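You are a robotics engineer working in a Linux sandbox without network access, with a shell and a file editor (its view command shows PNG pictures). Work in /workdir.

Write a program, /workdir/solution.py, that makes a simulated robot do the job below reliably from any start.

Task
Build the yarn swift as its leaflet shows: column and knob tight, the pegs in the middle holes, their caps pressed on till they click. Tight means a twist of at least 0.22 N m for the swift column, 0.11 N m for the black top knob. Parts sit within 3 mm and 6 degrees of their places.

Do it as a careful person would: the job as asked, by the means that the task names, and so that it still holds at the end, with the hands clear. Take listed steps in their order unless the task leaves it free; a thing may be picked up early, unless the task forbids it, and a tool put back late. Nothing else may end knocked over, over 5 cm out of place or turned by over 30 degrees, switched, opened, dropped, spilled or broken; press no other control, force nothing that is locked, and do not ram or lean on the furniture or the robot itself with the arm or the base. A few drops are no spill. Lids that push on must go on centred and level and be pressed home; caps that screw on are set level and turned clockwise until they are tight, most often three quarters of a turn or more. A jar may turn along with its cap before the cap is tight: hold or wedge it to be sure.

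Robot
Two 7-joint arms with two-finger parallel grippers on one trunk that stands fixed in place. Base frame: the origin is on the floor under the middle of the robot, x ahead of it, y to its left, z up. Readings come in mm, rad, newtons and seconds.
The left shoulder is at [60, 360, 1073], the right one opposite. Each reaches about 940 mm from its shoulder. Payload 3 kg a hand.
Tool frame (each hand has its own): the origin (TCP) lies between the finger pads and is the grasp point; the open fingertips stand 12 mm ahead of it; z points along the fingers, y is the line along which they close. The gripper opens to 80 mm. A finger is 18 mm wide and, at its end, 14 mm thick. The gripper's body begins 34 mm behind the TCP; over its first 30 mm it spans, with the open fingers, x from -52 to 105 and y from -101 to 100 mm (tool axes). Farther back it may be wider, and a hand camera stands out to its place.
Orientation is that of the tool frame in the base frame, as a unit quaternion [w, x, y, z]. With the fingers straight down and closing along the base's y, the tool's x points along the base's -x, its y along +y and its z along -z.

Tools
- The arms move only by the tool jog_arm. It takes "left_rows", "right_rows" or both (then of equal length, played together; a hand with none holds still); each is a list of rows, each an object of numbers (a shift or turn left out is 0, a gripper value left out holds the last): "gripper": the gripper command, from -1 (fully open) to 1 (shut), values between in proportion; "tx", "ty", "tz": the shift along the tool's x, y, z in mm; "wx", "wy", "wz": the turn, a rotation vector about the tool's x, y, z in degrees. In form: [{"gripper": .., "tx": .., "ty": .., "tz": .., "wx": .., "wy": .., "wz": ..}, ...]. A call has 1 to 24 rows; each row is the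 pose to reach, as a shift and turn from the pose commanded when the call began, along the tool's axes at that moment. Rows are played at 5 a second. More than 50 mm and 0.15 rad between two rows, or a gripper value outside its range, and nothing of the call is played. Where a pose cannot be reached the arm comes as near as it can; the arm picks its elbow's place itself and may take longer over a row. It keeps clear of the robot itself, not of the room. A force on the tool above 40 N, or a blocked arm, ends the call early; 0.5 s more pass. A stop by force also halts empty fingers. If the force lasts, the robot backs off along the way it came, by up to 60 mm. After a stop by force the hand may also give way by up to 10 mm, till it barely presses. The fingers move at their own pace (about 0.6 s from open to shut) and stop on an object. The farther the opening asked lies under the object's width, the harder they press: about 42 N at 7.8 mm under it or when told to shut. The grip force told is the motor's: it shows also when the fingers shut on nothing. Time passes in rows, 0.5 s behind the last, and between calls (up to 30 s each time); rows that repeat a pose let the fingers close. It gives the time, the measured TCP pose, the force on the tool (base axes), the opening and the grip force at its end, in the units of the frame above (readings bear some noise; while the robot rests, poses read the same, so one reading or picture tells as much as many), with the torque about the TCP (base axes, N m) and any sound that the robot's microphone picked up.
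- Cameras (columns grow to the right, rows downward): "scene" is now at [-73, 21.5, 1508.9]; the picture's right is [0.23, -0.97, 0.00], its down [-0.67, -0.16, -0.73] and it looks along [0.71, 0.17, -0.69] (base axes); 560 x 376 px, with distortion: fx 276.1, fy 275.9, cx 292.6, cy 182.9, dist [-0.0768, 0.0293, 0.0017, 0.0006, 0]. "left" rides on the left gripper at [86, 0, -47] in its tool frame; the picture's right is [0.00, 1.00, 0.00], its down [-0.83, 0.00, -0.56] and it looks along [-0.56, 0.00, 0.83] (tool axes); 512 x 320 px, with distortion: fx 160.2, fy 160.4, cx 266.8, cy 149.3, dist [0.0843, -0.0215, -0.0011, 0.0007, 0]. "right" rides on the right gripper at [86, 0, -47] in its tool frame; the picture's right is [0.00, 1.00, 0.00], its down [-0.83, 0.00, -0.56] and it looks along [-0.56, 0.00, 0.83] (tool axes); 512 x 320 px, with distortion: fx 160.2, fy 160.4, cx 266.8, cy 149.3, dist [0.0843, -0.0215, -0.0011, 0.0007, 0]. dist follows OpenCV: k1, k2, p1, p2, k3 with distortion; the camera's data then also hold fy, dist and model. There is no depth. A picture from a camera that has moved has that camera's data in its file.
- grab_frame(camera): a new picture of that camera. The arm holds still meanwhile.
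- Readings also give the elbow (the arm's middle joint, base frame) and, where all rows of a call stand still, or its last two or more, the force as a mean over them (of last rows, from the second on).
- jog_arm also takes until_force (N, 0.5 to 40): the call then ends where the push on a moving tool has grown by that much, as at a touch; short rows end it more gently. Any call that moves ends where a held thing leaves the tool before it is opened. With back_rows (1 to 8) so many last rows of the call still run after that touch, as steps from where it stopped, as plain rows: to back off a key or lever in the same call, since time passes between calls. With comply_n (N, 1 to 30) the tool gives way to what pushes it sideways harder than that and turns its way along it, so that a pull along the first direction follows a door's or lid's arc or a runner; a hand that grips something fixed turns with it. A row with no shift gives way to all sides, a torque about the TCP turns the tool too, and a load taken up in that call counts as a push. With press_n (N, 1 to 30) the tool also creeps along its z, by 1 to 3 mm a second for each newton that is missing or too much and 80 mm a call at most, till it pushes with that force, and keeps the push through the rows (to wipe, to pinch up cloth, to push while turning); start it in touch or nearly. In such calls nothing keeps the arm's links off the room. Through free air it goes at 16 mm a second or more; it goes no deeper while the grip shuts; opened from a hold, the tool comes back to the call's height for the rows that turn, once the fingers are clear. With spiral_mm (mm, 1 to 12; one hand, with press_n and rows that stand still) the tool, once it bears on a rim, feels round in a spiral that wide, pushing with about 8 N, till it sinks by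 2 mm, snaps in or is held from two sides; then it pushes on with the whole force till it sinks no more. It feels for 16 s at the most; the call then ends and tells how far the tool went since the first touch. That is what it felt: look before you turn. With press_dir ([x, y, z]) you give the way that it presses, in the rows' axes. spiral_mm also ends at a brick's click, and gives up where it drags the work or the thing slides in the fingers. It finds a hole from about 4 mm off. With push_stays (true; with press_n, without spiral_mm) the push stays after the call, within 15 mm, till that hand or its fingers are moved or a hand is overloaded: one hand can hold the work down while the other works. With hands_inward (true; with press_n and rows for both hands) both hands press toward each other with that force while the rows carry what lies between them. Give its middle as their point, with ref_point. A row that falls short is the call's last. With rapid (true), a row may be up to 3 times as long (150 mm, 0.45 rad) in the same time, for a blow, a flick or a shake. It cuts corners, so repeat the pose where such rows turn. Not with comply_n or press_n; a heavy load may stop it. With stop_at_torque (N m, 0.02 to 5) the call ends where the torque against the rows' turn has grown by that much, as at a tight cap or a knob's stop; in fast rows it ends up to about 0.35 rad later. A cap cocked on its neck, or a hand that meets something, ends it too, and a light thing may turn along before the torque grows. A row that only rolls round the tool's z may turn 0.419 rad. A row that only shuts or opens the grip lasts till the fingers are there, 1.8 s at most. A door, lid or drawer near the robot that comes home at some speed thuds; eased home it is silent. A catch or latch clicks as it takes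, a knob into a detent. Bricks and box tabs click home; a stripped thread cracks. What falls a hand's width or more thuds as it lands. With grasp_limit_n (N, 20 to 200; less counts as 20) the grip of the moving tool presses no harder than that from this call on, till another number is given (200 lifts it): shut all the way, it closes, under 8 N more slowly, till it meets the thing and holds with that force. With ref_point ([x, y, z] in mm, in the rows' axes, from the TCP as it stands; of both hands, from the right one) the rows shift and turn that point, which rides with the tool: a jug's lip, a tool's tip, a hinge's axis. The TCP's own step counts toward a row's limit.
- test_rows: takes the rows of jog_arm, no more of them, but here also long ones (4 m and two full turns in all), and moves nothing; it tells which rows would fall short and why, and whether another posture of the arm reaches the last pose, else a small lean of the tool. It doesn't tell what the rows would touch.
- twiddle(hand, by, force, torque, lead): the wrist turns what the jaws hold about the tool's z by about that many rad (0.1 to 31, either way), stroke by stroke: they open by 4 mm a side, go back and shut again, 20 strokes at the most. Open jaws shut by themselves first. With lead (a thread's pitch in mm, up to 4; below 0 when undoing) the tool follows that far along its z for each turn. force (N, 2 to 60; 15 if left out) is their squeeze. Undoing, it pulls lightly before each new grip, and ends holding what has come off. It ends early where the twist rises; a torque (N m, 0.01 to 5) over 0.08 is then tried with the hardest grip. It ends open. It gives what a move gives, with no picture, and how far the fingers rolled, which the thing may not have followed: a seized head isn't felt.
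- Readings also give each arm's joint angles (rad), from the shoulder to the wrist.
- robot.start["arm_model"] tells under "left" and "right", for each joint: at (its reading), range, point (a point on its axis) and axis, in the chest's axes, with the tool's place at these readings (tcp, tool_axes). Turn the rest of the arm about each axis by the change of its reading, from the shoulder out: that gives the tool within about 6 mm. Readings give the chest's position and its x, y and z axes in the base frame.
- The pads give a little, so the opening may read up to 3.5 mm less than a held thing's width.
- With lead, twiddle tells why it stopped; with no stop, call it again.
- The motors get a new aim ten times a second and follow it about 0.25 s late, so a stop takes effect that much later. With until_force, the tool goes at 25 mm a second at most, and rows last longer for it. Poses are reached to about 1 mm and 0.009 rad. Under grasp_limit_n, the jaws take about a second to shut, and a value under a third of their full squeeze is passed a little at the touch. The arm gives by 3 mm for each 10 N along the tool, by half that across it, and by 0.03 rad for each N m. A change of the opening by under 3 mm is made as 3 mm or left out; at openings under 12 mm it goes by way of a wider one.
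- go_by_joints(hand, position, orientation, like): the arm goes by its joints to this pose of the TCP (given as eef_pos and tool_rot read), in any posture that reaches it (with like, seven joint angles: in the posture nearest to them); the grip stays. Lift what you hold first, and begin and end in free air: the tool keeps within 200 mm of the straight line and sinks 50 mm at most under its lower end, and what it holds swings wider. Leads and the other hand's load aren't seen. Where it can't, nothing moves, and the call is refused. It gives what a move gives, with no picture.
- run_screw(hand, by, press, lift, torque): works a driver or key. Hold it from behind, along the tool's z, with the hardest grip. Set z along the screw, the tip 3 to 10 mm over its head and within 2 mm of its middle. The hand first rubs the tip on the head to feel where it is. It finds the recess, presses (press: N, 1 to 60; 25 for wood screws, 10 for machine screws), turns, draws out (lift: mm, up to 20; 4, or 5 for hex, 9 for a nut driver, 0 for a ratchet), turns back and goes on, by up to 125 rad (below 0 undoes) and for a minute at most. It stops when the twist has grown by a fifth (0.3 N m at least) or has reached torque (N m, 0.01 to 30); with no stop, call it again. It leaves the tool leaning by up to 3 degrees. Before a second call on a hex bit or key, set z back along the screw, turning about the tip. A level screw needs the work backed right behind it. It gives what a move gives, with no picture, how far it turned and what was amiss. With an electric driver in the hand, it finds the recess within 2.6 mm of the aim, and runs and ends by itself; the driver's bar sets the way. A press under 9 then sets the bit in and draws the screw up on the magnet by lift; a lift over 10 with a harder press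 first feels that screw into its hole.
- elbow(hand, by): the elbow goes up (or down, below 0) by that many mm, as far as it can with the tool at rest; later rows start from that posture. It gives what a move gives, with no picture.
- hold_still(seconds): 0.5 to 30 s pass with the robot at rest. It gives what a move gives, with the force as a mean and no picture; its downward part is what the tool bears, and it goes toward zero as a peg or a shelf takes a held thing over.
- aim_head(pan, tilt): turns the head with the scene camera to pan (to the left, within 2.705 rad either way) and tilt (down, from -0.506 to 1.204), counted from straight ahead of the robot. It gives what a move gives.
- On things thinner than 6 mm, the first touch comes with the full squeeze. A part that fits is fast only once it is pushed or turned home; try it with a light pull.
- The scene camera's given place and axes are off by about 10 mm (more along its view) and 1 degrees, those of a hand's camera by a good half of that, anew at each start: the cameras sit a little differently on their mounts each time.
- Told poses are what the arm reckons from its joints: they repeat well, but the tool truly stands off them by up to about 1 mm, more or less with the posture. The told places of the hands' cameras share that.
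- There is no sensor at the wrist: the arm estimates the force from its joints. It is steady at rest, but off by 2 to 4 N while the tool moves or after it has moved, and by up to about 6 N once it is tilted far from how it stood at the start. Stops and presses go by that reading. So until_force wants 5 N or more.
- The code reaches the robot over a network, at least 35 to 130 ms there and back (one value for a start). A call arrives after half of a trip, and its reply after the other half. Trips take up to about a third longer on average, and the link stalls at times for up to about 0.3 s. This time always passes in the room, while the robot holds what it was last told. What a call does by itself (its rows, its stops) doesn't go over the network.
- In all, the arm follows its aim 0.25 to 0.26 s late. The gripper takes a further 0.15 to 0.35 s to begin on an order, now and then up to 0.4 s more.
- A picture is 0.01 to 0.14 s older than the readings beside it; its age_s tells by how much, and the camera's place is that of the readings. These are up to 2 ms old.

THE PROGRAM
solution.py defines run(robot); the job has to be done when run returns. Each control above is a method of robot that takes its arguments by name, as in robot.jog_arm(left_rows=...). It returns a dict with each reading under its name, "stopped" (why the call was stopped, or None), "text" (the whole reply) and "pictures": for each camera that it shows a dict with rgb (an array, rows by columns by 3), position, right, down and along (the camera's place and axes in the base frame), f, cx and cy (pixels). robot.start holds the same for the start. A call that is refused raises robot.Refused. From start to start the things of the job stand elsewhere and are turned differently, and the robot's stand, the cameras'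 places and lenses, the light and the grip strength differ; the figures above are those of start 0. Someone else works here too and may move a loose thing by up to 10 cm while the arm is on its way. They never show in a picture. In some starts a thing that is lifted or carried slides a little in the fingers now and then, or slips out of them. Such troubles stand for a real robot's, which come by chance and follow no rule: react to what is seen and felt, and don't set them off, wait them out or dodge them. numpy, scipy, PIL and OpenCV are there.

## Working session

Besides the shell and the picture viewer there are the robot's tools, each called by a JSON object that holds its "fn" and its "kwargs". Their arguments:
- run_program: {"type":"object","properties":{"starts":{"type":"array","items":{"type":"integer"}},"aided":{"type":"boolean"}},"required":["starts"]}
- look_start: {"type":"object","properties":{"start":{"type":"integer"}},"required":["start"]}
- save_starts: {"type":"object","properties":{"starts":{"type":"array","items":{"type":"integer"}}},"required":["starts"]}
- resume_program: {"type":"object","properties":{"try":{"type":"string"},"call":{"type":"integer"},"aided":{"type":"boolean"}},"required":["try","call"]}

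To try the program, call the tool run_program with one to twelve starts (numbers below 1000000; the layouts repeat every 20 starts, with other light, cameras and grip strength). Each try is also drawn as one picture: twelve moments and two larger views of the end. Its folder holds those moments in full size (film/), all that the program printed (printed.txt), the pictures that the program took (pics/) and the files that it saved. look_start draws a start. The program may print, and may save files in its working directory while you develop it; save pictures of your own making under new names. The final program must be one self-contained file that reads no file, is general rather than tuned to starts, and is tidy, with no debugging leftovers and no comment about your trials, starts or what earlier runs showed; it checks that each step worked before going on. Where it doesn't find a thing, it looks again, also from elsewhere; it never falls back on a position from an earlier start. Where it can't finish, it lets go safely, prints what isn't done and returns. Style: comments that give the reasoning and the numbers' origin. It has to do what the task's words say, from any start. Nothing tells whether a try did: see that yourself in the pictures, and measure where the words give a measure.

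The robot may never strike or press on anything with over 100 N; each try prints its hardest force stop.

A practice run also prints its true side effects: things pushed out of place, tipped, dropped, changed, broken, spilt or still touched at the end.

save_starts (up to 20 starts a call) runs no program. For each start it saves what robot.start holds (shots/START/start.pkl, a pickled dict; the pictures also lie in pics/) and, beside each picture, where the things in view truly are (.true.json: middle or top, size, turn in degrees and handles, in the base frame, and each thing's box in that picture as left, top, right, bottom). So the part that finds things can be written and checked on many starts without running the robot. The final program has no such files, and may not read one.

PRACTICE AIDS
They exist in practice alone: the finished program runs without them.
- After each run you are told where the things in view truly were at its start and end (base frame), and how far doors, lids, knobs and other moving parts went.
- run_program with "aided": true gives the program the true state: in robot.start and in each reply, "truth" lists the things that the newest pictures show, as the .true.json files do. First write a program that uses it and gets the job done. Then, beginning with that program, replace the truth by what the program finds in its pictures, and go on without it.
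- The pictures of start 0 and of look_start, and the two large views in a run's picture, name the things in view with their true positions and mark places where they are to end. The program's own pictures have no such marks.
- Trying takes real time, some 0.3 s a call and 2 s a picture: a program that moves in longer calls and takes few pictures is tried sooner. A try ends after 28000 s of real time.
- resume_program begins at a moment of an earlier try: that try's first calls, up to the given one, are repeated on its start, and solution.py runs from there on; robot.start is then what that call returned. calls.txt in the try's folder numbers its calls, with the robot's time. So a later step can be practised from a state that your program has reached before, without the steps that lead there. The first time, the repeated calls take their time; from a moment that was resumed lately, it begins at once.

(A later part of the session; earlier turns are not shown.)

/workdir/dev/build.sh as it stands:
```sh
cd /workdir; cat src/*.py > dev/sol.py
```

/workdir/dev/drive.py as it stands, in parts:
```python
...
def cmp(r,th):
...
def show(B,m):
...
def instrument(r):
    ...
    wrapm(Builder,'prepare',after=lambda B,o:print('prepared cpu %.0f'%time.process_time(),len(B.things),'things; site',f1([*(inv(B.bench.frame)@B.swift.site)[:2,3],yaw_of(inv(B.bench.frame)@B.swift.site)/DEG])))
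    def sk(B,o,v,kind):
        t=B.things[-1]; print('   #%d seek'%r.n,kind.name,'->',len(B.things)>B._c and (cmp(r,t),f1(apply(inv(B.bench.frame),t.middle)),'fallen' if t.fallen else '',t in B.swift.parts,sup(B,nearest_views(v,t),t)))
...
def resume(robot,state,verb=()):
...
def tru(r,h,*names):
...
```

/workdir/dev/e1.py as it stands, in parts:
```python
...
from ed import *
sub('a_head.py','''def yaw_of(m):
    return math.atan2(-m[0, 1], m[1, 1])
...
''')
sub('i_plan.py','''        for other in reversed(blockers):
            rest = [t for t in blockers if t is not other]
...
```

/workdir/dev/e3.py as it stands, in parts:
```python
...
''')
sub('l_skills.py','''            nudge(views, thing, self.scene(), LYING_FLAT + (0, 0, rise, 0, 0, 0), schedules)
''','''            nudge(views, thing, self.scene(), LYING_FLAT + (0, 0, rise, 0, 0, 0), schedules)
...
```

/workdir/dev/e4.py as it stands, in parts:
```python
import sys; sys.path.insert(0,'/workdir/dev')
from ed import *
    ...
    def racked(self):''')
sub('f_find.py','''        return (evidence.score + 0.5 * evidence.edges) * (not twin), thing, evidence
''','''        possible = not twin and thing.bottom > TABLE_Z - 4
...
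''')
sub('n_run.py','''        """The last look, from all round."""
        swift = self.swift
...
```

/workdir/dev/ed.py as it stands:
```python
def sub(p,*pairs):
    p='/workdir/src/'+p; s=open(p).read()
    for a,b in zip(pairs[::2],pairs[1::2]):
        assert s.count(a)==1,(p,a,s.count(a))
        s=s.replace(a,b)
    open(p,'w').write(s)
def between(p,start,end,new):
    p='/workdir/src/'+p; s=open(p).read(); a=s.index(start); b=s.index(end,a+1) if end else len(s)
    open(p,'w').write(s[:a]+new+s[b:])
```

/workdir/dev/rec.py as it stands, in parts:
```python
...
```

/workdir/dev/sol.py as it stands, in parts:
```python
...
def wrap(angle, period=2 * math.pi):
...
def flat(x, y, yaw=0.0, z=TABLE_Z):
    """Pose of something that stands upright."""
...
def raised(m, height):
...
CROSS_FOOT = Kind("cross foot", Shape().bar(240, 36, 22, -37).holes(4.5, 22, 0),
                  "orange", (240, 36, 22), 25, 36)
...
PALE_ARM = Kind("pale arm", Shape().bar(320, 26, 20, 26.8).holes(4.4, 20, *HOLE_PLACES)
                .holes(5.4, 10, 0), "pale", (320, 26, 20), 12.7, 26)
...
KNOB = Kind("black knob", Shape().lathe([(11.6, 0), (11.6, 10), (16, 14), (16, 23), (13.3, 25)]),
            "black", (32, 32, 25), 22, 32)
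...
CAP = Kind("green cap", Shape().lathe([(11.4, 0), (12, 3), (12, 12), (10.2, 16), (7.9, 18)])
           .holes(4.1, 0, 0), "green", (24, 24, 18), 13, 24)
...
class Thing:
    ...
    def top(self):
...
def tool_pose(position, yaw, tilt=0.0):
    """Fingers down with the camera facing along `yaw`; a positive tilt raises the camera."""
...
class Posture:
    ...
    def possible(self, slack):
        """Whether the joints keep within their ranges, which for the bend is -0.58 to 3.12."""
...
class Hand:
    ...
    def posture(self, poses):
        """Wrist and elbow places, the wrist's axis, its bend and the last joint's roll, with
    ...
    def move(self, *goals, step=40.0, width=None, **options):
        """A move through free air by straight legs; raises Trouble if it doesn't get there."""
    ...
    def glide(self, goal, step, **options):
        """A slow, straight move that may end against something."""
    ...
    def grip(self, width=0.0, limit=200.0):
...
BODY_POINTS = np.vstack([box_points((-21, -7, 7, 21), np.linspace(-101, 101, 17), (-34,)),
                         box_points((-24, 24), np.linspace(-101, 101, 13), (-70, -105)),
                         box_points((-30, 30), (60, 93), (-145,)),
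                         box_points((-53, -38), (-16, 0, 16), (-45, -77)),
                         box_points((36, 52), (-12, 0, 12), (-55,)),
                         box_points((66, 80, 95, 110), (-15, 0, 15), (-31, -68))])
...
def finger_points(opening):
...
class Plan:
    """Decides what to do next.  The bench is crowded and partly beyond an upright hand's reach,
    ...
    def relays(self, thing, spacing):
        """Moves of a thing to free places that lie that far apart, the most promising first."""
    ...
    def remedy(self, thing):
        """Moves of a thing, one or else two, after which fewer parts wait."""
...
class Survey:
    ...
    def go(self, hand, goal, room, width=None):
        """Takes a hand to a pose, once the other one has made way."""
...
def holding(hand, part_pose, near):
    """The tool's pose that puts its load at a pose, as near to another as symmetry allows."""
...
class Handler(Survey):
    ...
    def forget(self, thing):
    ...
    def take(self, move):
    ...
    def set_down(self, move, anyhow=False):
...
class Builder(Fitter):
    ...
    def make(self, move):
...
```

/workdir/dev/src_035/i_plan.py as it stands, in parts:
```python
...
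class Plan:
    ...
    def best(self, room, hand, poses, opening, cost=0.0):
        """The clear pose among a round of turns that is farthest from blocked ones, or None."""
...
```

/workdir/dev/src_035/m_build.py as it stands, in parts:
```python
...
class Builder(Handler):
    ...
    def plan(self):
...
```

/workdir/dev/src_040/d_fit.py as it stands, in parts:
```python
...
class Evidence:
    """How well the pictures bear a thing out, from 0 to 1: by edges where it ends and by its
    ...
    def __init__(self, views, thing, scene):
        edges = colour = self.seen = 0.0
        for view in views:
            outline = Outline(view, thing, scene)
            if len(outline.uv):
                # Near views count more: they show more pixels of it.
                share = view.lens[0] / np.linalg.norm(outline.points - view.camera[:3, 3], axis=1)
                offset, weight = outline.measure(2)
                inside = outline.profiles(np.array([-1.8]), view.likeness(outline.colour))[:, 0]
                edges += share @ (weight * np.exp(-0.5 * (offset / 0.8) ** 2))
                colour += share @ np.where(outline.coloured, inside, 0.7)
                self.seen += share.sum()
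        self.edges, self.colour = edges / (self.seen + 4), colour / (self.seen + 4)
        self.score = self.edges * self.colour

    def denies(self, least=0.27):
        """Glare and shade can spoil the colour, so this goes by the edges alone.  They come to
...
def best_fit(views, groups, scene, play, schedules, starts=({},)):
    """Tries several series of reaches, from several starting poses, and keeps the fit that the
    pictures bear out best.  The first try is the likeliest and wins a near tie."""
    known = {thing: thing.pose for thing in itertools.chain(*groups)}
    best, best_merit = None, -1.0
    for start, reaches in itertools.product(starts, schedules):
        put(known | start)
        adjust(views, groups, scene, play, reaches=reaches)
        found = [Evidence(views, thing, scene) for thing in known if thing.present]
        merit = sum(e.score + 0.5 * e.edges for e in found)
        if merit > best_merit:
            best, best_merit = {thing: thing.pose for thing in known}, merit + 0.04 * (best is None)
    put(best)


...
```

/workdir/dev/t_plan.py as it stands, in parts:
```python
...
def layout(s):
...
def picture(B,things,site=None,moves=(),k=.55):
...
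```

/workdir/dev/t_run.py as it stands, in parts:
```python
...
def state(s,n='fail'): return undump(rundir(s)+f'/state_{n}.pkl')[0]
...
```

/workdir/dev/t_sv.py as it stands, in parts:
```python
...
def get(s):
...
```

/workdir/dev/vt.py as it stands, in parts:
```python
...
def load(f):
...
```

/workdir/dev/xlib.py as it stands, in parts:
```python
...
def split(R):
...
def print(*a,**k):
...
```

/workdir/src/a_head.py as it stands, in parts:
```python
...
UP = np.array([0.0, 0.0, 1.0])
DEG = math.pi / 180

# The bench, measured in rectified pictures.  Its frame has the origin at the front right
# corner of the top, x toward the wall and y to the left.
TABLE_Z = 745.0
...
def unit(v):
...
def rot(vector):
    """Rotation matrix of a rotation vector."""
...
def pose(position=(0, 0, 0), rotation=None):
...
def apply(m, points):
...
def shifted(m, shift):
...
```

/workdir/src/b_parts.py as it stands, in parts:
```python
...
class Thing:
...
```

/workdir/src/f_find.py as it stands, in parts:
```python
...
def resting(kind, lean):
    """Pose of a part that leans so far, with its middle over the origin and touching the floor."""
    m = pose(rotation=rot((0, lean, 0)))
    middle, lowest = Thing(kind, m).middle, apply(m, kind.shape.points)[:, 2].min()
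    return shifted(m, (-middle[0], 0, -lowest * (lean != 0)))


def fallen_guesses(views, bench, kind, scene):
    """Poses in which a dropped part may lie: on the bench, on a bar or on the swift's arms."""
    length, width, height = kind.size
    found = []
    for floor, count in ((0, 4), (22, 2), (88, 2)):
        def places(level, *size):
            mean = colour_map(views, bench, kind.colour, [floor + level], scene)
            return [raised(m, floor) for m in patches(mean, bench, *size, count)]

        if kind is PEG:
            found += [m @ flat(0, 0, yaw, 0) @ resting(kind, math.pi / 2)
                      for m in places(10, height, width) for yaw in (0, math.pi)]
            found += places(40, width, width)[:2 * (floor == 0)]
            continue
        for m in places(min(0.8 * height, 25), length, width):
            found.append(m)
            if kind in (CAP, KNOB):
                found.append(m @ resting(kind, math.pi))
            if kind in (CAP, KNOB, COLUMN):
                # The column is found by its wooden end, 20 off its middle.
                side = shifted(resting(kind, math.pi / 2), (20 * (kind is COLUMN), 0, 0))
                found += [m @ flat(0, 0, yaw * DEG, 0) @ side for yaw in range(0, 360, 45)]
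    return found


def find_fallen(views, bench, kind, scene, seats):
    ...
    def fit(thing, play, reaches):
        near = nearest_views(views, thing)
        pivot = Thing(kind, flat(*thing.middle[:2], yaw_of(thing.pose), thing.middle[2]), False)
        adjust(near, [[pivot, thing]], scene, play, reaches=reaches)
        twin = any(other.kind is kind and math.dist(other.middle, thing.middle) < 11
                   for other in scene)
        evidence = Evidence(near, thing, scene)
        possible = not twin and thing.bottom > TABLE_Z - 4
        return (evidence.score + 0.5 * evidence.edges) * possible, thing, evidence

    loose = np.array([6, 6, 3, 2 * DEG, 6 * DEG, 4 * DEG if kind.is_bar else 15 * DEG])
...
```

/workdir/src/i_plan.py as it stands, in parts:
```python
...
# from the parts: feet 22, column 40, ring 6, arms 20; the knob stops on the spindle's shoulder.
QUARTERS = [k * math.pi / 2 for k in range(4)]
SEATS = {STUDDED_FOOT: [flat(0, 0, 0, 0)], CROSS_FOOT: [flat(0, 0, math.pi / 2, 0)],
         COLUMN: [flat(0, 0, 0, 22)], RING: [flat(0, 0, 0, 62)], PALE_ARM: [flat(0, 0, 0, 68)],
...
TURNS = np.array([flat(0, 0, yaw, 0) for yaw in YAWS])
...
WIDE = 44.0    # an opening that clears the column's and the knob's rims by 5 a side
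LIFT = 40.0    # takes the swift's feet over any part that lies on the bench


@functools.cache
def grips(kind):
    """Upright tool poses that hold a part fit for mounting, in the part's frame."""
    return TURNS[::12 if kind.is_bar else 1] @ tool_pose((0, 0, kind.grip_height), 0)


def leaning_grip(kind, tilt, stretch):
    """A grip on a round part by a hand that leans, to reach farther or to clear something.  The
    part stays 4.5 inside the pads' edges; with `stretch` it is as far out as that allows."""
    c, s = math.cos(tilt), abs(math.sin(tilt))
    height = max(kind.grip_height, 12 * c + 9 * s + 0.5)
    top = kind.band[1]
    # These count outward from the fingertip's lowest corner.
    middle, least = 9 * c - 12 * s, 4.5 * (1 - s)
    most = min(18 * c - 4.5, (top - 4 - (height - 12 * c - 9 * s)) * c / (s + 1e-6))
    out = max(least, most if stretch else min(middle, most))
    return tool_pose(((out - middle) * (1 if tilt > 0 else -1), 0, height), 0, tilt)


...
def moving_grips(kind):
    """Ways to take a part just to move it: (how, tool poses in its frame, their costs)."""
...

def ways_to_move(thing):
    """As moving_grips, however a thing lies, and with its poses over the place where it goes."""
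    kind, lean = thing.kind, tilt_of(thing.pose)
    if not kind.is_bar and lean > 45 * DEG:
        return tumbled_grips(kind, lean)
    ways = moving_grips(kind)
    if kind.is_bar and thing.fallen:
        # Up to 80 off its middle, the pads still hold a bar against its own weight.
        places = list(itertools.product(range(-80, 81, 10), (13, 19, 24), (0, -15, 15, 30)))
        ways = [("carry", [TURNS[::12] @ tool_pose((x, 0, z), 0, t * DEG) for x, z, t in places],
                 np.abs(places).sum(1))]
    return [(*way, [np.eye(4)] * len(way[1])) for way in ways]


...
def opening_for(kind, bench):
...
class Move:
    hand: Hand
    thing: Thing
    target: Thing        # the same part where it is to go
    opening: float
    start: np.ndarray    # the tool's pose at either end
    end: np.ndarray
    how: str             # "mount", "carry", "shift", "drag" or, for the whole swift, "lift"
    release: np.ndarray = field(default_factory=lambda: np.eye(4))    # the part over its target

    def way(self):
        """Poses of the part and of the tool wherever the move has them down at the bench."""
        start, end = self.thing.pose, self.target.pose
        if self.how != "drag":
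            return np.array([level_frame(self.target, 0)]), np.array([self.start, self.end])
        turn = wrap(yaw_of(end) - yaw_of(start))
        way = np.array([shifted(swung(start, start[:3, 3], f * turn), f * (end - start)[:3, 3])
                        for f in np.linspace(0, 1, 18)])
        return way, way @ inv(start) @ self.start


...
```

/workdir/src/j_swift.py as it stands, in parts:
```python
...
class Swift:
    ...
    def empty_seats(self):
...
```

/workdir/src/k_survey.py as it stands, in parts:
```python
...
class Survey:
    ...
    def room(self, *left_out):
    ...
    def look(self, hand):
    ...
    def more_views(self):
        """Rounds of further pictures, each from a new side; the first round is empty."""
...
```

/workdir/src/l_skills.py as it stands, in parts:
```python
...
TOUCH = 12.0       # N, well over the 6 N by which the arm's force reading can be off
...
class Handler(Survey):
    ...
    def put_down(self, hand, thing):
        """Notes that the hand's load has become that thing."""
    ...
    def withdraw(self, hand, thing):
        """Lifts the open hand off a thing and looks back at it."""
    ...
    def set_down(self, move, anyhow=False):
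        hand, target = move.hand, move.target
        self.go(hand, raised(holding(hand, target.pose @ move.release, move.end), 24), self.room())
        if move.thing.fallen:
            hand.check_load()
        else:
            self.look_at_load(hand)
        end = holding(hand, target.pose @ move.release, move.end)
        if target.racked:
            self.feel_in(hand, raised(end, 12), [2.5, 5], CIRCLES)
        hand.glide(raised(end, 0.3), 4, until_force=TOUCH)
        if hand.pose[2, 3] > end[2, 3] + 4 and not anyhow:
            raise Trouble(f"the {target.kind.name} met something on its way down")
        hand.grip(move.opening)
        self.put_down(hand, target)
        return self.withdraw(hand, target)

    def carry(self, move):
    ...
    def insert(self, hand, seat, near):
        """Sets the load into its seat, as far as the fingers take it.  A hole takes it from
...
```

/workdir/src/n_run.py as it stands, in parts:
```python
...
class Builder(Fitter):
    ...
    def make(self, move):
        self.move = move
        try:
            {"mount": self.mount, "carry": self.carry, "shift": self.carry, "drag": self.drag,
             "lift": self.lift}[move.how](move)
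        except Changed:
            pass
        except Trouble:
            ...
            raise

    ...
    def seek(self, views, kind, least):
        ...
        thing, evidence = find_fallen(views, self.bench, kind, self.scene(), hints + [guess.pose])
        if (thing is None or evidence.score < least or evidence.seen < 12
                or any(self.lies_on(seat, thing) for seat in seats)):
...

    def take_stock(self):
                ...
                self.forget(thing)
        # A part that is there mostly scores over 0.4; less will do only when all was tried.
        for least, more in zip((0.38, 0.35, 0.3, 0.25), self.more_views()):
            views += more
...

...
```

```bash
cd /workdir; cat > dev/e5.py <<'EOF'
import sys; sys.path.insert(0,'/workdir/dev')
from ed import *
sub('d_fit.py','''        self.score = self.edges * self.colour
''','''        self.score = self.edges * self.colour
        self.merit = self.score + 0.5 * self.edges    # trusts the colour less
''','''        found = [Evidence(views, thing, scene) for thing in known if thing.present]
        merit = sum(e.score + 0.5 * e.edges for e in found)
''','''        merit = sum(Evidence(views, thing, scene).merit for thing in known if thing.present)
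''')
sub('f_find.py','''        possible = not twin and thing.bottom > TABLE_Z - 4
        return (evidence.score + 0.5 * evidence.edges) * possible, thing, evidence
''','''        return evidence.merit * (not twin and thing.bottom > TABLE_Z - 4), thing, evidence
''')
sub('n_run.py','evidence.score < least','evidence.merit < least','''        # A part that is there mostly scores over 0.4; less will do only when all was tried.
        for least, more in zip((0.38, 0.35, 0.3, 0.25), self.more_views()):''','''        # A part's merit is mostly over 0.58, a look-alike's under 0.52; less has to do in the end.
        for least, more in zip((0.58, 0.55, 0.5, 0.45), self.more_views()):''')
# bars on their sides
sub('f_find.py','''    """Pose of a part that leans so far, with its middle over the origin and touching the floor."""
    m = pose(rotation=rot((0, lean, 0)))
    middle, lowest = Thing(kind, m).middle, apply(m, kind.shape.points)[:, 2].min()
    return shifted(m, (-middle[0], 0, -lowest * (lean != 0)))
''','''    """Pose of a part that leans so far, with its middle over the origin and touching the floor.
    A bar leans about its length."""
    thing = Thing(kind, pose(rotation=rot((lean, 0, 0) if kind.is_bar else (0, lean, 0))))
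    return shifted(thing.pose, (*-thing.middle[:2], -thing.bottom * (lean != 0)))
''','''            found.append(m)
            if kind in (CAP, KNOB):
''','''            found.append(m)
            if kind.is_bar:
                found += [m @ resting(kind, lean) for lean in QUARTERS[1:]]
            if kind in (CAP, KNOB):
''')
sub('i_plan.py','''QUARTERS = [k * math.pi / 2 for k in range(4)]
''','','''def ways_to_move(thing):''','''@functools.cache
def tipping_grips(kind, quarters):
    """Ways to roll a bar on by a quarter turn toward upright, when it lies so many off.  The palm
    is too wide for more than TIP_LEAN of that, so the bar is set on an edge and pushed over."""
    rest = resting(kind, quarters * math.pi / 2)
    base, tall = kind.size[1:][::1 if quarters == 2 else -1]
    # Beside the notch, with the fingertips 8 under its top.
    places = [side * x for x in range(30, 81, 10) for side in (1, -1)]
    styles = [inv(rest) @ TURNS[::12] @ tool_pose((x, 0, tall + 4), 0) for x in places]
    ways = []
    for way in {1: [-1], 2: [-1, 1], 3: [1]}[quarters]:
        tipped = pose((0, way * tall / 2, 0), rot((way * TIP_LEAN, 0, 0)))
        release = tipped @ pose((0, way * base / 2, 0)) @ rest
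        ways.append(("tip", styles, np.abs(places), [release] * len(places)))
    return ways


def ways_to_move(thing):''','''    ways = moving_grips(kind)
    if kind.is_bar and thing.fallen:''','''    if lean > 45 * DEG:
        return tipping_grips(kind, round(math.atan2(*thing.pose[2, 1:3]) / QUARTERS[1]) % 4)
    ways = moving_grips(kind)
    if kind.is_bar and thing.fallen:''','''LIFT = 40.0    # takes the swift's feet over any part that lies on the bench
''','''LIFT = 40.0    # takes the swift's feet over any part that lies on the bench
TIP_LEAN = 22 * DEG    # leaves the palm's low end 20 over the bench
''','''"mount", "carry", "shift", "drag" or, for the whole swift, "lift"''','''"mount", "carry", "shift", "tip", "drag" or, for the swift, "lift"''')
sub('a_head.py','''DEG = math.pi / 180
''','''DEG = math.pi / 180
QUARTERS = [k * math.pi / 2 for k in range(4)]
''')
sub('l_skills.py','''        hand.grip(move.opening)
        self.put_down(hand, target)
        return self.withdraw(hand, target)
''','''        if move.how == "tip" and not anyhow:
            self.push_over(hand)
        else:
            hand.grip(move.opening)
        self.put_down(hand, target)
        return self.withdraw(hand, target)

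    def push_over(self, hand):
        """Topples the bar that the leaning hand has set on an edge.  The loosened fingers go the
        way that its top does, ahead and a little up, so that it doesn't slide instead."""
        ahead = unit(-hand.aim[:3, 2] * (1, 1, 0))
        hand.grip(hand.opening + 7)
        hand.glide(shifted(hand.aim, 28 * ahead + 8 * UP), 3, until_force=TOUCH)
''')
sub('n_run.py','''            {"mount": self.mount, "carry": self.carry, "shift": self.carry, "drag": self.drag,
             "lift": self.lift}[move.how](move)
''','''            skills = {"mount": self.mount, "drag": self.drag, "lift": self.lift}
            skills.get(move.how, self.carry)(move)
''')
EOF
python dev/e5.py; bash dev/build.sh; cat > dev/t_tip.py <<'EOF'
from t_plan import *
import t_plan
B,hands,fixed,T=layout(0)
for kind in (PALE_ARM,CROSS_FOOT):
  for q in (1,2,3):
    for how,styles,costs,rel in tipping_grips(kind,q):
        m=rel[0]; th=Thing(kind,m); tool=m@styles[0][0]
        print(kind.name,q,'roll %.0f'%(math.atan2(*m[2,1:3])/DEG),'bottom %.1f'%th.bottom,'mid',np.round(th.middle,1),'tool',np.round(tool[:3,3],1),np.round(tool[:3,2],2),'palm %.1f'%apply(tool,BODY_POINTS)[:,2].min(),'tips %.1f'%apply(tool,finger_points(opening_for(kind,B)))[:,2].min())
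EOF
cd dev; python t_tip.py
```

```text
pale arm 1 roll 68 bottom 0.6 mid [  0.  -17.5  15.7] tool [ 30.  -11.   31.6] [ 0.   -0.37 -0.93] palm 25.3 tips 7.7
pale arm 2 roll 158 bottom 0.4 mid [  0.  -18.2  14.4] tool [ 30.  -13.1  27.1] [ 0.   -0.37 -0.93] palm 20.8 tips 3.3
pale arm 2 roll -158 bottom 0.4 mid [ 0.  18.2 14.4] tool [30.  13.1 27.1] [ 0.    0.37 -0.93] palm 20.8 tips 3.3
pale arm 3 roll -68 bottom 0.6 mid [ 0.  17.5 15.7] tool [30.  11.  31.6] [ 0.    0.37 -0.93] palm 25.3 tips 7.7
cross foot 1 roll 68 bottom 0.6 mid [  0.  -21.5  20.7] tool [ 30.  -13.2  41.2] [ 0.   -0.37 -0.93] palm 34.9 tips 15.5
cross foot 2 roll 158 bottom 0.4 mid [  0.  -23.5  17.2] tool [ 30.  -17.9  30.8] [ 0.   -0.37 -0.93] palm 24.5 tips 5.1
cross foot 2 roll -158 bottom 0.4 mid [ 0.  23.5 17.2] tool [30.  17.9 30.8] [ 0.    0.37 -0.93] palm 24.5 tips 5.1
cross foot 3 roll -68 bottom 0.6 mid [ 0.  21.5 20.7] tool [30.  13.2 41.2] [ 0.    0.37 -0.93] palm 34.9 tips 15.5
```

```bash
cd /workdir; cat > dev/tiptest.py <<'EOF'
from drive import *
def force_tip(B,kind):
    """rolls a bar away from upright by a quarter"""
    th=next(t for t in B.loose() if t.kind is kind)
    q=round(math.atan2(*th.pose[2,1:3])/QUARTERS[1])%4
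    rest=resting(kind,q*math.pi/2); base,tall=kind.size[1:][::1 if q%2==0 else -1]
    places=[s*x for x in range(30,81,10) for s in (1,-1)]
    styles=[inv(rest)@TURNS[::12]@tool_pose((x,0,tall+4),0) for x in places]; ways=[]
    for way in {0:[1,-1],1:[1],3:[-1]}[q]:
        rel=pose((0,way*tall/2,0),rot((way*TIP_LEAN,0,0)))@pose((0,way*base/2,0))@rest
        ways.append(('tip',styles,np.abs(places),[rel]*len(places)))
    old=sol.ways_to_move; sol.ways_to_move=lambda t: ways if t is th else old(t)
    loose=B.loose(); plan=Plan(B.bench,B.hands,[t for t in B.things if t not in loose],loose,B.swift.empty_seats())
    mv=next(plan.relays(th,50),None); sol.ways_to_move=old
    if mv is None: print('no forced tip',kind.name); return False
    print('FORCE',q)
    try:
        B.take(mv); B.set_down(mv); B.forget(mv.target)
    except Trouble as e: print('T',e); B.move=mv; B.unsure=True
    return True
def tiptest(r,B,jobs):
    def step():
        try: B.step()
        except Trouble: B.unsure=True
    for kind,n in jobs:
        for _ in range(n):
            if not force_tip(B,kind): break
            tru(r,B.busy,kind.name.split()[0]); step()
        for k in range(8):
            th=[t for t in B.loose() if t.kind is kind]
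            if th and not th[0].fallen and not B.unsure and not B.forgotten: break
            if B.unsure or B.forgotten or not th: step(); continue
            loose=B.loose(); plan=Plan(B.bench,B.hands,[t for t in B.things if t not in loose],loose,B.swift.empty_seats())
            mv=(plan.remedy(th[0]) or [next(plan.relays(th[0],50),None)])[0]
            print('plan',mv and show(B.bench,mv),'roll %.0f'%(math.atan2(*th[0].pose[2,1:3])/DEG))
            if mv is None: break
            try: B.make(mv)
            except Trouble as e: print('T',e); B.unsure=True
            tru(r,B.busy,kind.name.split()[0])
        print('RESULT',kind.name,n,[ (t.fallen,cmp(r,t)) for t in B.loose() if t.kind is kind])
EOF
grep -n "prepared" -A1 runs/040_start19[34]/out.txt | cut -c1-150; cat > solution.py <<'EOF'
import sys
sys.path.insert(0,'/workdir/dev')
from tiptest import *
def run(robot):
    r,B=resume(robot,'/workdir/runs/040_start194/state_32.pkl',('fit','feel'))
    tiptest(r,B,[(PALE_ARM,1)])
EOF
ls runs/040_start194 | grep "state_[0-9][0-9]\.pkl"; grep -n "KN=" dev/vt.py
```

```text
runs/040_start193/out.txt:1:prepared cpu 37 17 things; site [150.0 380.0 15.0]
runs/040_start193/out.txt-2-#36 t=67 l carry brass washer t0 90,233>50,210
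--
runs/040_start194/out.txt:1:prepared cpu 34 17 things; site [180.0 300.0 60.0]
runs/040_start194/out.txt-2-#35 t=66 l drag studded foot t0 224,213>209,290
state_35.pkl
state_48.pkl
state_60.pkl
state_78.pkl
state_98.pkl
6:KN={'studded':STUDDED_FOOT,'cross':CROSS_FOOT,'white':RING,'brass':WASHER,'pale':PALE_ARM,'dark':DARK_ARM,'skein':PEG,'swift':COLUMN,'black':KNOB,'green':CAP}
```

```bash
cd /workdir; sed -i 's/state_32/state_35/' solution.py
```

```text
(no output)
```

{"fn": "resume_program", "kwargs": {"try": "040_start194", "call": 35, "aided": true}}

```text
start 194: the program crashed; ended at 147 s after 47 calls; force stops 0; side effects: none; picture: runs/044_start194/film.png
truly, at the start (base frame, mm): studded swift foot middle [740.0, 38.0, 762.0], turned 159.0 degrees; cross foot middle [563.0, 99.0, 756.0], turned 96.0 degrees; white bearing ring middle [784.0, 264.0, 748.0], turned 57.0 degrees; brass washer middle [590.0, 260.0, 747.0], turned 78.0 degrees; pale swift arm middle [707.0, 343.0, 755.0], turned 1.0 degrees; dark swift arm middle [799.0, 437.0, 755.0], turned -175.0 degrees; skein peg middle [582.0, -57.0, 791.0], turned -90.0 degrees; skein peg middle [624.0, -57.0, 791.0], turned -90.0 degrees; skein peg middle [666.0, -57.0, 791.0], turned -90.0 degrees; skein peg middle [708.0, -57.0, 791.0], turned -90.0 degrees; swift column middle [818.0, 134.0, 785.0], turned -105.0 degrees; black top knob middle [729.0, -135.0, 757.0], turned 91.0 degrees; green peg cap middle [569.0, -120.0, 754.0], turned 160.0 degrees; green peg cap middle [640.0, -139.0, 754.0], turned 4.0 degrees; green peg cap middle [843.0, -108.0, 754.0], turned 130.0 degrees; green peg cap middle [777.0, -88.0, 754.0], turned 61.0 degrees
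truly, at the end (base frame, mm): studded swift foot middle [740.0, 38.0, 762.0], turned 159.0 degrees; cross foot middle [563.0, 99.0, 756.0], turned 96.0 degrees; white bearing ring middle [784.0, 264.0, 748.0], turned 57.0 degrees; brass washer middle [590.0, 260.0, 747.0], turned 78.0 degrees; pale swift arm middle [685.0, 355.0, 755.0], turned 0.0 degrees; dark swift arm middle [799.0, 437.0, 755.0], turned -175.0 degrees; skein peg middle [582.0, -57.0, 791.0], turned -90.0 degrees; skein peg middle [624.0, -57.0, 791.0], turned -90.0 degrees; skein peg middle [666.0, -57.0, 791.0], turned -90.0 degrees; skein peg middle [708.0, -57.0, 791.0], turned -90.0 degrees; swift column middle [818.0, 134.0, 785.0], turned -105.0 degrees; black top knob middle [729.0, -135.0, 757.0], turned 91.0 degrees; green peg cap middle [569.0, -120.0, 754.0], turned 160.0 degrees; green peg cap middle [640.0, -139.0, 754.0], turned 4.0 degrees; green peg cap middle [843.0, -108.0, 754.0], turned 130.0 degrees; green peg cap middle [777.0, -88.0, 754.0], turned 61.0 degrees
Traceback (most recent call last):
  File "solution.py", line 6, in run
    tiptest(r,B,[(PALE_ARM,1)])
    ~~~~~~~^^^^^^^^^^^^^^^^^^^^
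  File "/workdir/dev/tiptest.py", line 28, in tiptest
    tru(r,B.busy,kind.name.split()[0]); step()
                                        ~~~~^^
  File "/workdir/dev/tiptest.py", line 23, in step
    try: B.step()
         ~~~~~~^^
  File "/workdir/dev/drive.py", line 85, in st
    try: step(B)
         ~~~~^^^
  File "/workdir/dev/sol.py", line 2810, in step
    self.take_stock()
    ~~~~~~~~~~~~~~~^^
  File "/workdir/dev/drive.py", line 40, in g
    out=f(s,*a,**k)
  File "/workdir/dev/sol.py", line 2801, in take_stock
    self.seek(views, kind, least)
    ~~~~~~~~~^^^^^^^^^^^^^^^^^^^^
  File "/workdir/dev/drive.py", line 41, in g
    if after: after(s,out,*a,**k)
              ~~~~~^^^^^^^^^^^^^^
TypeError: instrument.<locals>.sk() takes 4 positional arguments but 5 were given
```

```bash
cd /workdir; sed -i 's/def sk(B,o,v,kind):/def sk(B,o,v,kind,*a):/' dev/drive.py; cat runs/044_start194/out.txt | cut -c1-200 | head -20; cat runs/044_start194/calls.txt | sed -n '44,60p' | cut -c1-200
```

```text
FORCE 0
   refit pale  d[0.2 0.3 0.0] y-0.3 0.91*0.92/112
   refit pale  d[0.1 0.5 0.0] y-0.3 0.88*0.91/165
   load pale  d[0.5 -0.1 0.3] y-0.3 in hand [29.6 0.2 23.6] 0.78*0.94/166
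   load pale  d[0.1 1.0 5.8] y-0.3 t22/22 in hand [30.0 0.2 23.4] 0.80*0.95/161
     glide z 26.7 lag -0.1 F[0.1 1.6 -0.3] op 25.5 
     glide z 34.8 lag -0.0 F[-0.8 2.2 -1.8] op 32.5 
    T pale swift arm [685.0, 355.0, 755.0] 0.0 0 [745.0, 765.0]
#82 TROUBLE TypeError('instrument.<locals>.sk() takes 4 positional arguments but 5 were given') @ ['take_stock']
Traceback (most recent call last):
  File "/workdir/dev/drive.py", line 85, in st
    try: step(B)
         ~~~~^^^
  File "/workdir/dev/sol.py", line 2810, in step
    self.take_stock()
    ~~~~~~~~~~~~~~~^^
  File "/workdir/dev/drive.py", line 40, in g
    out=f(s,*a,**k)
  File "/workdir/dev/sol.py", line 2801, in take_stock
    self.seek(views, kind, least)
44 83.6 s jog_arm
45 83.7 s grab_frame
46 85.2 s jog_arm
47 86.0 s jog_arm
48 87.4 s jog_arm
49 87.5 s grab_frame
50 89.9 s jog_arm
51 91.1 s jog_arm
52 94.2 s jog_arm
53 95.6 s jog_arm
54 95.7 s grab_frame
55 95.8 s grab_frame
56 96.8 s jog_arm
57 100.1 s jog_arm
58 101.7 s jog_arm
59 101.8 s grab_frame
60 104.1 s jog_arm
```

```bash
cd /workdir; cat > dev/tip2.py <<'EOF'
from drive import *
def T(r,h,name):
    h.look(); return next(t for t in r.truth if name in t['name'])
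def trial(r,B,h,kind,name,lean,extra,path,side,over=8):
    t=T(r,h,name); onside=45<t['tilt']<135
    base,tall=kind.size[1:][::-1 if onside else 1]
    F=flat(*t['centre'][:2],wrap(t['yaw']*DEG,math.pi))
    g=F@tool_pose((-30,0,tall+12-over),0)
    h.move(raised(g,40),width=base+16); h.glide(g,8); h.grip()
    piv=F@pose((0,side*base/2,0))
    R=lambda a: piv@pose(rotation=rot((-side*a*DEG,0,0)))@inv(piv)
    h.move(raised(g,2),raised(R(lean)@g,2)); h.glide(raised(R(lean)@g,0.3),4)
    f=lambda t:'%d(%.0f)'%(t['tilt'],side*(inv(F)@np.r_[t['centre'],1])[1])
    out=[f(T(r,h,name))]
    h.grip(h.opening+extra); out.append(f(T(r,h,name))); a=h.aim.copy(); ahead=side*F[:3,1]
    for x,z in path:
        h.glide(shifted(a,x*ahead+z*UP),3); out.append(f(T(r,h,name)))
    h.move(raised(h.aim,30),step=10); t=T(r,h,name)
    print('side' if onside else 'flat',lean,extra,path[-1],over,out,'->',f(t))
    h.move(pose(h.aim[:3,3],g[:3,:3]))
    return t
EOF
cat > solution.py <<'EOF'
import sys
sys.path.insert(0,'/workdir/dev')
from tip2 import *
def run(robot):
    r,B=resume(robot,'/workdir/runs/040_start194/state_35.pkl',())
    h=B.hands[0]; B.go(h,tool_pose((680,343,830),0),B.room(),50)
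    line=lambda x,z:[(x*k/4,z*k/4) for k in (1,2,3,4)]
    side=1
    for lean,extra,path,over in ((22,7,line(28,8),8),(22,7,line(28,8),8),(22,4,line(24,12),10),(28,4,line(24,8),8),(28,4,line(24,12),10),(22,7,line(28,8),8),(22,7,line(28,8),8)):
        t=trial(r,B,h,PALE_ARM,'pale',lean,extra,path,side,over)
        side=1 if t['centre'][1]<343 else -1
EOF
```

```text
(no output)
```

{"fn": "resume_program", "kwargs": {"try": "040_start194", "call": 35, "aided": true}}

```text
start 194: the program ran to its end; ended at 214 s after 144 calls; force stops 0; side effects: none; picture: runs/045_start194/film.png
truly, at the start (base frame, mm): studded swift foot middle [740.0, 38.0, 762.0], turned 159.0 degrees; cross foot middle [563.0, 99.0, 756.0], turned 96.0 degrees; white bearing ring middle [784.0, 264.0, 748.0], turned 57.0 degrees; brass washer middle [590.0, 260.0, 747.0], turned 78.0 degrees; pale swift arm middle [707.0, 343.0, 755.0], turned 1.0 degrees; dark swift arm middle [799.0, 437.0, 755.0], turned -175.0 degrees; skein peg middle [582.0, -57.0, 791.0], turned -90.0 degrees; skein peg middle [624.0, -57.0, 791.0], turned -90.0 degrees; skein peg middle [666.0, -57.0, 791.0], turned -90.0 degrees; skein peg middle [708.0, -57.0, 791.0], turned -90.0 degrees; swift column middle [818.0, 134.0, 785.0], turned -105.0 degrees; black top knob middle [729.0, -135.0, 757.0], turned 91.0 degrees; green peg cap middle [569.0, -120.0, 754.0], turned 160.0 degrees; green peg cap middle [640.0, -139.0, 754.0], turned 4.0 degrees; green peg cap middle [843.0, -108.0, 754.0], turned 130.0 degrees; green peg cap middle [777.0, -88.0, 754.0], turned 61.0 degrees
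truly, at the end (base frame, mm): studded swift foot middle [740.0, 38.0, 762.0], turned 159.0 degrees; cross foot middle [563.0, 99.0, 756.0], turned 96.0 degrees; white bearing ring middle [784.0, 264.0, 748.0], turned 57.0 degrees; brass washer middle [590.0, 260.0, 747.0], turned 78.0 degrees; pale swift arm middle [706.0, 341.0, 755.0], turned 2.0 degrees; dark swift arm middle [799.0, 437.0, 755.0], turned -175.0 degrees; skein peg middle [582.0, -57.0, 791.0], turned -90.0 degrees; skein peg middle [624.0, -57.0, 791.0], turned -90.0 degrees; skein peg middle [666.0, -57.0, 791.0], turned -90.0 degrees; skein peg middle [708.0, -57.0, 791.0], turned -90.0 degrees; swift column middle [818.0, 134.0, 785.0], turned -105.0 degrees; black top knob middle [729.0, -135.0, 757.0], turned 91.0 degrees; green peg cap middle [569.0, -120.0, 754.0], turned 160.0 degrees; green peg cap middle [640.0, -139.0, 754.0], turned 4.0 degrees; green peg cap middle [843.0, -108.0, 754.0], turned 130.0 degrees; green peg cap middle [777.0, -88.0, 754.0], turned 61.0 degrees
```

```bash
cd /workdir; cat runs/045*/out.txt | cut -c1-200
```

```text
flat 22 7 (28.0, 8.0) 8 ['22(4)', '0(1)', '0(1)', '0(1)', '0(1)', '0(1)'] -> 0(1)
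flat 22 7 (28.0, 8.0) 8 ['22(5)', '0(3)', '0(3)', '0(3)', '0(3)', '0(3)'] -> 0(3)
flat 22 4 (24.0, 12.0) 10 ['22(5)', '0(1)', '0(1)', '0(1)', '0(1)', '0(1)'] -> 0(1)
flat 28 4 (24.0, 8.0) 8 ['28(6)', '0(3)', '0(3)', '0(3)', '0(3)', '0(3)'] -> 0(3)
flat 28 4 (24.0, 12.0) 10 ['28(6)', '0(5)', '0(5)', '0(5)', '0(5)', '0(5)'] -> 0(5)
flat 22 7 (28.0, 8.0) 8 ['22(4)', '0(3)', '0(3)', '0(3)', '0(3)', '0(3)'] -> 0(3)
flat 22 7 (28.0, 8.0) 8 ['22(4)', '0(2)', '0(2)', '0(2)', '0(2)', '0(2)'] -> 0(2)
```

```bash
cd /workdir; cat > dev/e6.py <<'EOF'
import sys; sys.path.insert(0,'/workdir/dev')
from ed import *
between('i_plan.py','@functools.cache\ndef tipping_grips','def ways_to_move','''@functools.cache
def tipping_grips(kind, side):
    """Ways to right a bar that lies on one of its sides.  The palm is too wide for the hand to
    roll that far, so the bar is only set on its edge and then pushed over."""
    (_, width, height), rest = kind.size, resting(kind, side * math.pi / 2)
    tipped = pose((0, -side * width / 2, 0), rot((-side * TIP_LEAN, 0, 0)))
    release = tipped @ pose((0, -side * height / 2, 0)) @ rest
    # Beside the notch, with the fingertips 14 under its top: less, and it slips away under them.
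    places = [end * x for x in range(30, 81, 10) for end in (1, -1)]
    styles = [inv(rest) @ TURNS[::12] @ tool_pose((x, 0, width - 2), 0) for x in places]
    return [("tip", styles, np.abs(places), [release] * len(places))]


''')
sub('i_plan.py','''        return tipping_grips(kind, round(math.atan2(*thing.pose[2, 1:3]) / QUARTERS[1]) % 4)
''','''        return tipping_grips(kind, np.sign(thing.pose[2, 1])) * (lean < 135 * DEG)
''')
EOF
python dev/e6.py; bash dev/build.sh; cat >> dev/tip2.py <<'EOF'
def lay_on_side(r,B,kind,y,flip=0):
    th=next(t for t in B.loose() if t.kind is kind); h=B.hands[0]
    loose=B.loose(); plan=Plan(B.bench,B.hands[:1],[t for t in B.things if t not in loose],loose,B.swift.empty_seats())
    g=th.pose@TURNS[::12]@tool_pose((0,0,kind.size[2]+4),0)@pose((30,0,0))
    g=B.room(th).best(h,g,kind.size[1]+14); mv=Move(h,th,th,kind.size[1]+14,g,g,'carry'); B.take(mv)
    F=B.bench.frame
    for yaw in (90,-90)[::1-2*flip]:
        up=F@flat(55+kind.size[1]/2,y,yaw*DEG,0); piv=F@pose((55,y,0))
        rel=raised(piv@pose(rotation=rot((0,-68*DEG,0)))@inv(piv)@up,10); tool=rel@inv(h.load.pose)
        if h.posture(tool).possible(5): break
    level=raised(up@inv(h.load.pose),170); B.go(h,level,B.room())
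    h.move(raised(tool,130)); h.move(tool,step=12); h.grip(h.opening+5)
    h.move(tool@pose((0,0,-30)),step=4); h.move(raised(h.aim,140)); h.move(level)
    B.put_down(h,th); th.pose=up; B.forget(th); tru(r,h,kind.name.split()[0])
def right_it(r,B,kind):
    def step():
        try: B.step()
        except Trouble: B.unsure=True
    for k in range(8):
        th=[t for t in B.loose() if t.kind is kind]
        if th and not th[0].fallen and not B.unsure and not B.forgotten: break
        if B.unsure or B.forgotten or not th: step(); continue
        loose=B.loose(); plan=Plan(B.bench,B.hands,[t for t in B.things if t not in loose],loose,B.swift.empty_seats())
        mv=(plan.remedy(th[0]) or [next(plan.relays(th[0],50),None)])[0]
        print('plan',mv and show(B.bench,mv),'roll %.0f'%(math.atan2(*th[0].pose[2,1:3])/DEG))
        if mv is None: break
        try: B.make(mv)
        except Trouble as e: print('T',e); B.unsure=True
        tru(r,B.busy,kind.name.split()[0])
    print('RESULT',kind.name,[ (t.fallen,cmp(r,t)) for t in B.loose() if t.kind is kind])
EOF
cat > solution.py <<'EOF'
import sys
sys.path.insert(0,'/workdir/dev')
from tip2 import *
def run(robot):
    r,B=resume(robot,'/workdir/runs/040_start194/state_35.pkl',('fit','feel'))
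    for kind in (PALE_ARM,CROSS_FOOT):
        lay_on_side(r,B,kind,500); right_it(r,B,kind)
EOF
```

```text
(no output)
```

{"fn": "resume_program", "kwargs": {"try": "040_start194", "call": 35, "aided": true}}

```text
start 194: the program crashed; ended at 96 s after 16 calls; force stops 0; side effects: ys arm0 is still touched; picture: runs/046_start194/film.png
truly, at the start (base frame, mm): studded swift foot middle [740.0, 38.0, 762.0], turned 159.0 degrees; cross foot middle [563.0, 99.0, 756.0], turned 96.0 degrees; white bearing ring middle [784.0, 264.0, 748.0], turned 57.0 degrees; brass washer middle [590.0, 260.0, 747.0], turned 78.0 degrees; pale swift arm middle [707.0, 343.0, 755.0], turned 1.0 degrees; dark swift arm middle [799.0, 437.0, 755.0], turned -175.0 degrees; skein peg middle [582.0, -57.0, 791.0], turned -90.0 degrees; skein peg middle [624.0, -57.0, 791.0], turned -90.0 degrees; skein peg middle [666.0, -57.0, 791.0], turned -90.0 degrees; skein peg middle [708.0, -57.0, 791.0], turned -90.0 degrees; swift column middle [818.0, 134.0, 785.0], turned -105.0 degrees; black top knob middle [729.0, -135.0, 757.0], turned 91.0 degrees; green peg cap middle [569.0, -120.0, 754.0], turned 160.0 degrees; green peg cap middle [640.0, -139.0, 754.0], turned 4.0 degrees; green peg cap middle [843.0, -108.0, 754.0], turned 130.0 degrees; green peg cap middle [777.0, -88.0, 754.0], turned 61.0 degrees
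truly, at the end (base frame, mm): studded swift foot middle [740.0, 38.0, 762.0], turned 159.0 degrees; cross foot middle [563.0, 99.0, 756.0], turned 96.0 degrees; white bearing ring middle [784.0, 264.0, 748.0], turned 57.0 degrees; brass washer middle [590.0, 260.0, 747.0], turned 78.0 degrees; pale swift arm middle [568.0, 324.0, 902.0], turned -90.0 degrees; dark swift arm middle [799.0, 437.0, 755.0], turned -175.0 degrees; skein peg middle [582.0, -57.0, 791.0], turned -90.0 degrees; skein peg middle [624.0, -57.0, 791.0], turned -90.0 degrees; skein peg middle [666.0, -57.0, 791.0], turned -90.0 degrees; skein peg middle [708.0, -57.0, 791.0], turned -90.0 degrees; swift column middle [818.0, 134.0, 785.0], turned -105.0 degrees; black top knob middle [729.0, -135.0, 757.0], turned 91.0 degrees; green peg cap middle [569.0, -120.0, 754.0], turned 160.0 degrees; green peg cap middle [640.0, -139.0, 754.0], turned 4.0 degrees; green peg cap middle [843.0, -108.0, 754.0], turned 130.0 degrees; green peg cap middle [777.0, -88.0, 754.0], turned 61.0 degrees
Traceback (most recent call last):
  File "solution.py", line 7, in run
    lay_on_side(r,B,kind,500); right_it(r,B,kind)
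    ~~~~~~~~~~~^^^^^^^^^^^^^^
  File "/workdir/dev/tip2.py", line 33, in lay_on_side
    h.move(raised(tool,130)); h.move(tool,step=12); h.grip(h.opening+5)
    ~~~~~~^^^^^^^^^^^^^^^^^^
  File "/workdir/dev/sol.py", line 1055, in move
    raise Trouble(f"the {self.name} hand fell short by {self.error(goals[-1]):.0f} mm")
sol.Trouble: the left hand fell short by 6 mm
```

```bash
cd /workdir; cat runs/046*/out.txt | cut -c1-200
```

```text
   refit pale  d[-0.4 0.3 0.0] y-0.3 0.92*0.96/137
   refit pale  d[0.5 0.5 0.0] y-0.3 0.81*0.90/201
   load pale  d[-0.1 -0.3 0.1] y-0.3 in hand [-29.9 0.3 23.5] 0.76*0.84/181
```

```bash
cd /workdir; cat >> dev/tip2.py <<'EOF'
def lay_on_side(r,B,kind,y,lean=52):
    th=next(t for t in B.loose() if t.kind is kind); h=B.hands[0]
    g=th.pose@TURNS[::12]@tool_pose((0,0,kind.size[2]+6),0)@pose((30,0,0))
    g=B.room(th).best(h,g,kind.size[1]+14); mv=Move(h,th,th,kind.size[1]+14,g,g,'carry'); B.take(mv)
    F=B.bench.frame; up=F@flat(*y,0,0)
    level=holding(h,up,g); B.go(h,raised(level,170),B.room())
    piv=F@pose((y[0],y[1]-kind.size[1]/2,0)); R=lambda a:piv@pose(rotation=rot((a*DEG,0,0)))@inv(piv)@level
    tool=R(lean); tool=raised(tool,TABLE_Z+4-apply(tool,BODY_POINTS)[:,2].min())
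    h.move(raised(tool,100)); h.move(tool,step=12); print('height',Thing(kind,tool@h.load.pose).bottom-TABLE_Z)
    h.grip(80)
    h.move(raised(h.aim,120)); h.move(raised(level,170))
    B.put_down(h,th); th.pose=up; B.forget(th); tru(r,h,kind.name.split()[0])
EOF
cat > solution.py <<'EOF'
import sys
sys.path.insert(0,'/workdir/dev')
from tip2 import *
def run(robot):
    r,B=resume(robot,'/workdir/runs/040_start194/state_35.pkl',('fit','feel'))
    for lean in (60,75):
        lay_on_side(r,B,PALE_ARM,(180,520),lean); right_it(r,B,PALE_ARM)
EOF
python - <<'EOF'
import sys; sys.path.insert(0,'/workdir/dev')
import os; os.chdir('/workdir/dev')
from t_plan import *
from t_run import state
B=state('040_start194',35)
cv2.imwrite('/workdir/view/a.png',picture(B.bench,B.things,k=.8)[...,::-1])
for t in B.things: print(t.kind.name,np.round((inv(B.bench.frame)@t.pose)[:2,3]),end='; ')
EOF
```

```text
pale arm [192. 518.]; dark arm [284. 612.]; studded foot [224. 214.]; cross foot [ 48. 274.]; peg rack [130. 119.]; peg [192. 118.]; peg [151. 119.]; peg [108. 118.]; peg [ 67. 119.]; white ring [269. 440.]; brass washer [ 75. 436.]; green cap [327.  67.]; green cap [53. 56.]; green cap [261.  87.]; green cap [125.  37.]; black knob [214.  40.]; column [303. 309.]; 
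```

{"fn": "resume_program", "kwargs": {"try": "040_start194", "call": 35, "aided": true}}

```text
start 194: the program ran to its end; ended at 231 s after 91 calls; force stops 0; side effects: none; picture: runs/047_start194/film.png
truly, at the start (base frame, mm): studded swift foot middle [740.0, 38.0, 762.0], turned 159.0 degrees; cross foot middle [563.0, 99.0, 756.0], turned 96.0 degrees; white bearing ring middle [784.0, 264.0, 748.0], turned 57.0 degrees; brass washer middle [590.0, 260.0, 747.0], turned 78.0 degrees; pale swift arm middle [707.0, 343.0, 755.0], turned 1.0 degrees; dark swift arm middle [799.0, 437.0, 755.0], turned -175.0 degrees; skein peg middle [582.0, -57.0, 791.0], turned -90.0 degrees; skein peg middle [624.0, -57.0, 791.0], turned -90.0 degrees; skein peg middle [666.0, -57.0, 791.0], turned -90.0 degrees; skein peg middle [708.0, -57.0, 791.0], turned -90.0 degrees; swift column middle [818.0, 134.0, 785.0], turned -105.0 degrees; black top knob middle [729.0, -135.0, 757.0], turned 91.0 degrees; green peg cap middle [569.0, -120.0, 754.0], turned 160.0 degrees; green peg cap middle [640.0, -139.0, 754.0], turned 4.0 degrees; green peg cap middle [843.0, -108.0, 754.0], turned 130.0 degrees; green peg cap middle [777.0, -88.0, 754.0], turned 61.0 degrees
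truly, at the end (base frame, mm): studded swift foot middle [740.0, 38.0, 762.0], turned 159.0 degrees; cross foot middle [563.0, 99.0, 756.0], turned 96.0 degrees; white bearing ring middle [784.0, 264.0, 748.0], turned 57.0 degrees; brass washer middle [590.0, 260.0, 747.0], turned 78.0 degrees; pale swift arm middle [691.0, 329.0, 755.0], turned 2.0 degrees; dark swift arm middle [799.0, 437.0, 755.0], turned -175.0 degrees; skein peg middle [582.0, -57.0, 791.0], turned -90.0 degrees; skein peg middle [624.0, -57.0, 791.0], turned -90.0 degrees; skein peg middle [666.0, -57.0, 791.0], turned -90.0 degrees; skein peg middle [708.0, -57.0, 791.0], turned -90.0 degrees; swift column middle [818.0, 134.0, 785.0], turned -105.0 degrees; black top knob middle [729.0, -135.0, 757.0], turned 91.0 degrees; green peg cap middle [569.0, -120.0, 754.0], turned 160.0 degrees; green peg cap middle [640.0, -139.0, 754.0], turned 4.0 degrees; green peg cap middle [843.0, -108.0, 754.0], turned 130.0 degrees; green peg cap middle [777.0, -88.0, 754.0], turned 61.0 degrees
```

```bash
cd /workdir; cat runs/047*/out.txt | cut -c1-200
```

```text
   refit pale  d[-0.3 0.4 0.0] y-0.2 0.92*0.96/137
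   refit pale  d[0.5 0.5 0.0] y-0.3 0.81*0.91/198
   load pale  d[0.1 0.0 0.1] y-0.3 in hand [-29.9 0.2 24.6] 0.76*0.81/182
height 51.932481395851596
    T pale swift arm [694.0, 333.0, 755.0] 7.0 0 [745.0, 765.0]
   #82 seek pale arm -> ('pale  d[-0.1 0.1 0.0] y-0.4', '[178.5 508.6 10.0]', '', False, '0.84*0.91/673')
   #82 stock; missing [] | tilted: []
RESULT pale arm [(False, 'pale  d[-0.1 0.1 0.0] y-0.4')]
   refit pale  d[-0.3 0.2 0.0] y-0.4 0.91*0.96/137
   refit pale  d[0.4 0.2 0.0] y-0.4 0.78*0.93/199
   load pale  d[0.1 0.6 -0.0] y-0.4 in hand [-29.3 0.2 26.1] 0.74*0.87/182
height 74.37590551147264
    T pale swift arm [691.0, 329.0, 755.0] 2.0 0 [745.0, 765.0]
   #126 seek pale arm -> ('pale  d[0.4 0.1 0.0] y0.2', '[176.0 504.6 10.0]', '', False, '0.85*0.90/657')
   #126 stock; missing [] | tilted: []
RESULT pale arm [(False, 'pale  d[0.4 0.1 0.0] y0.2')]
```

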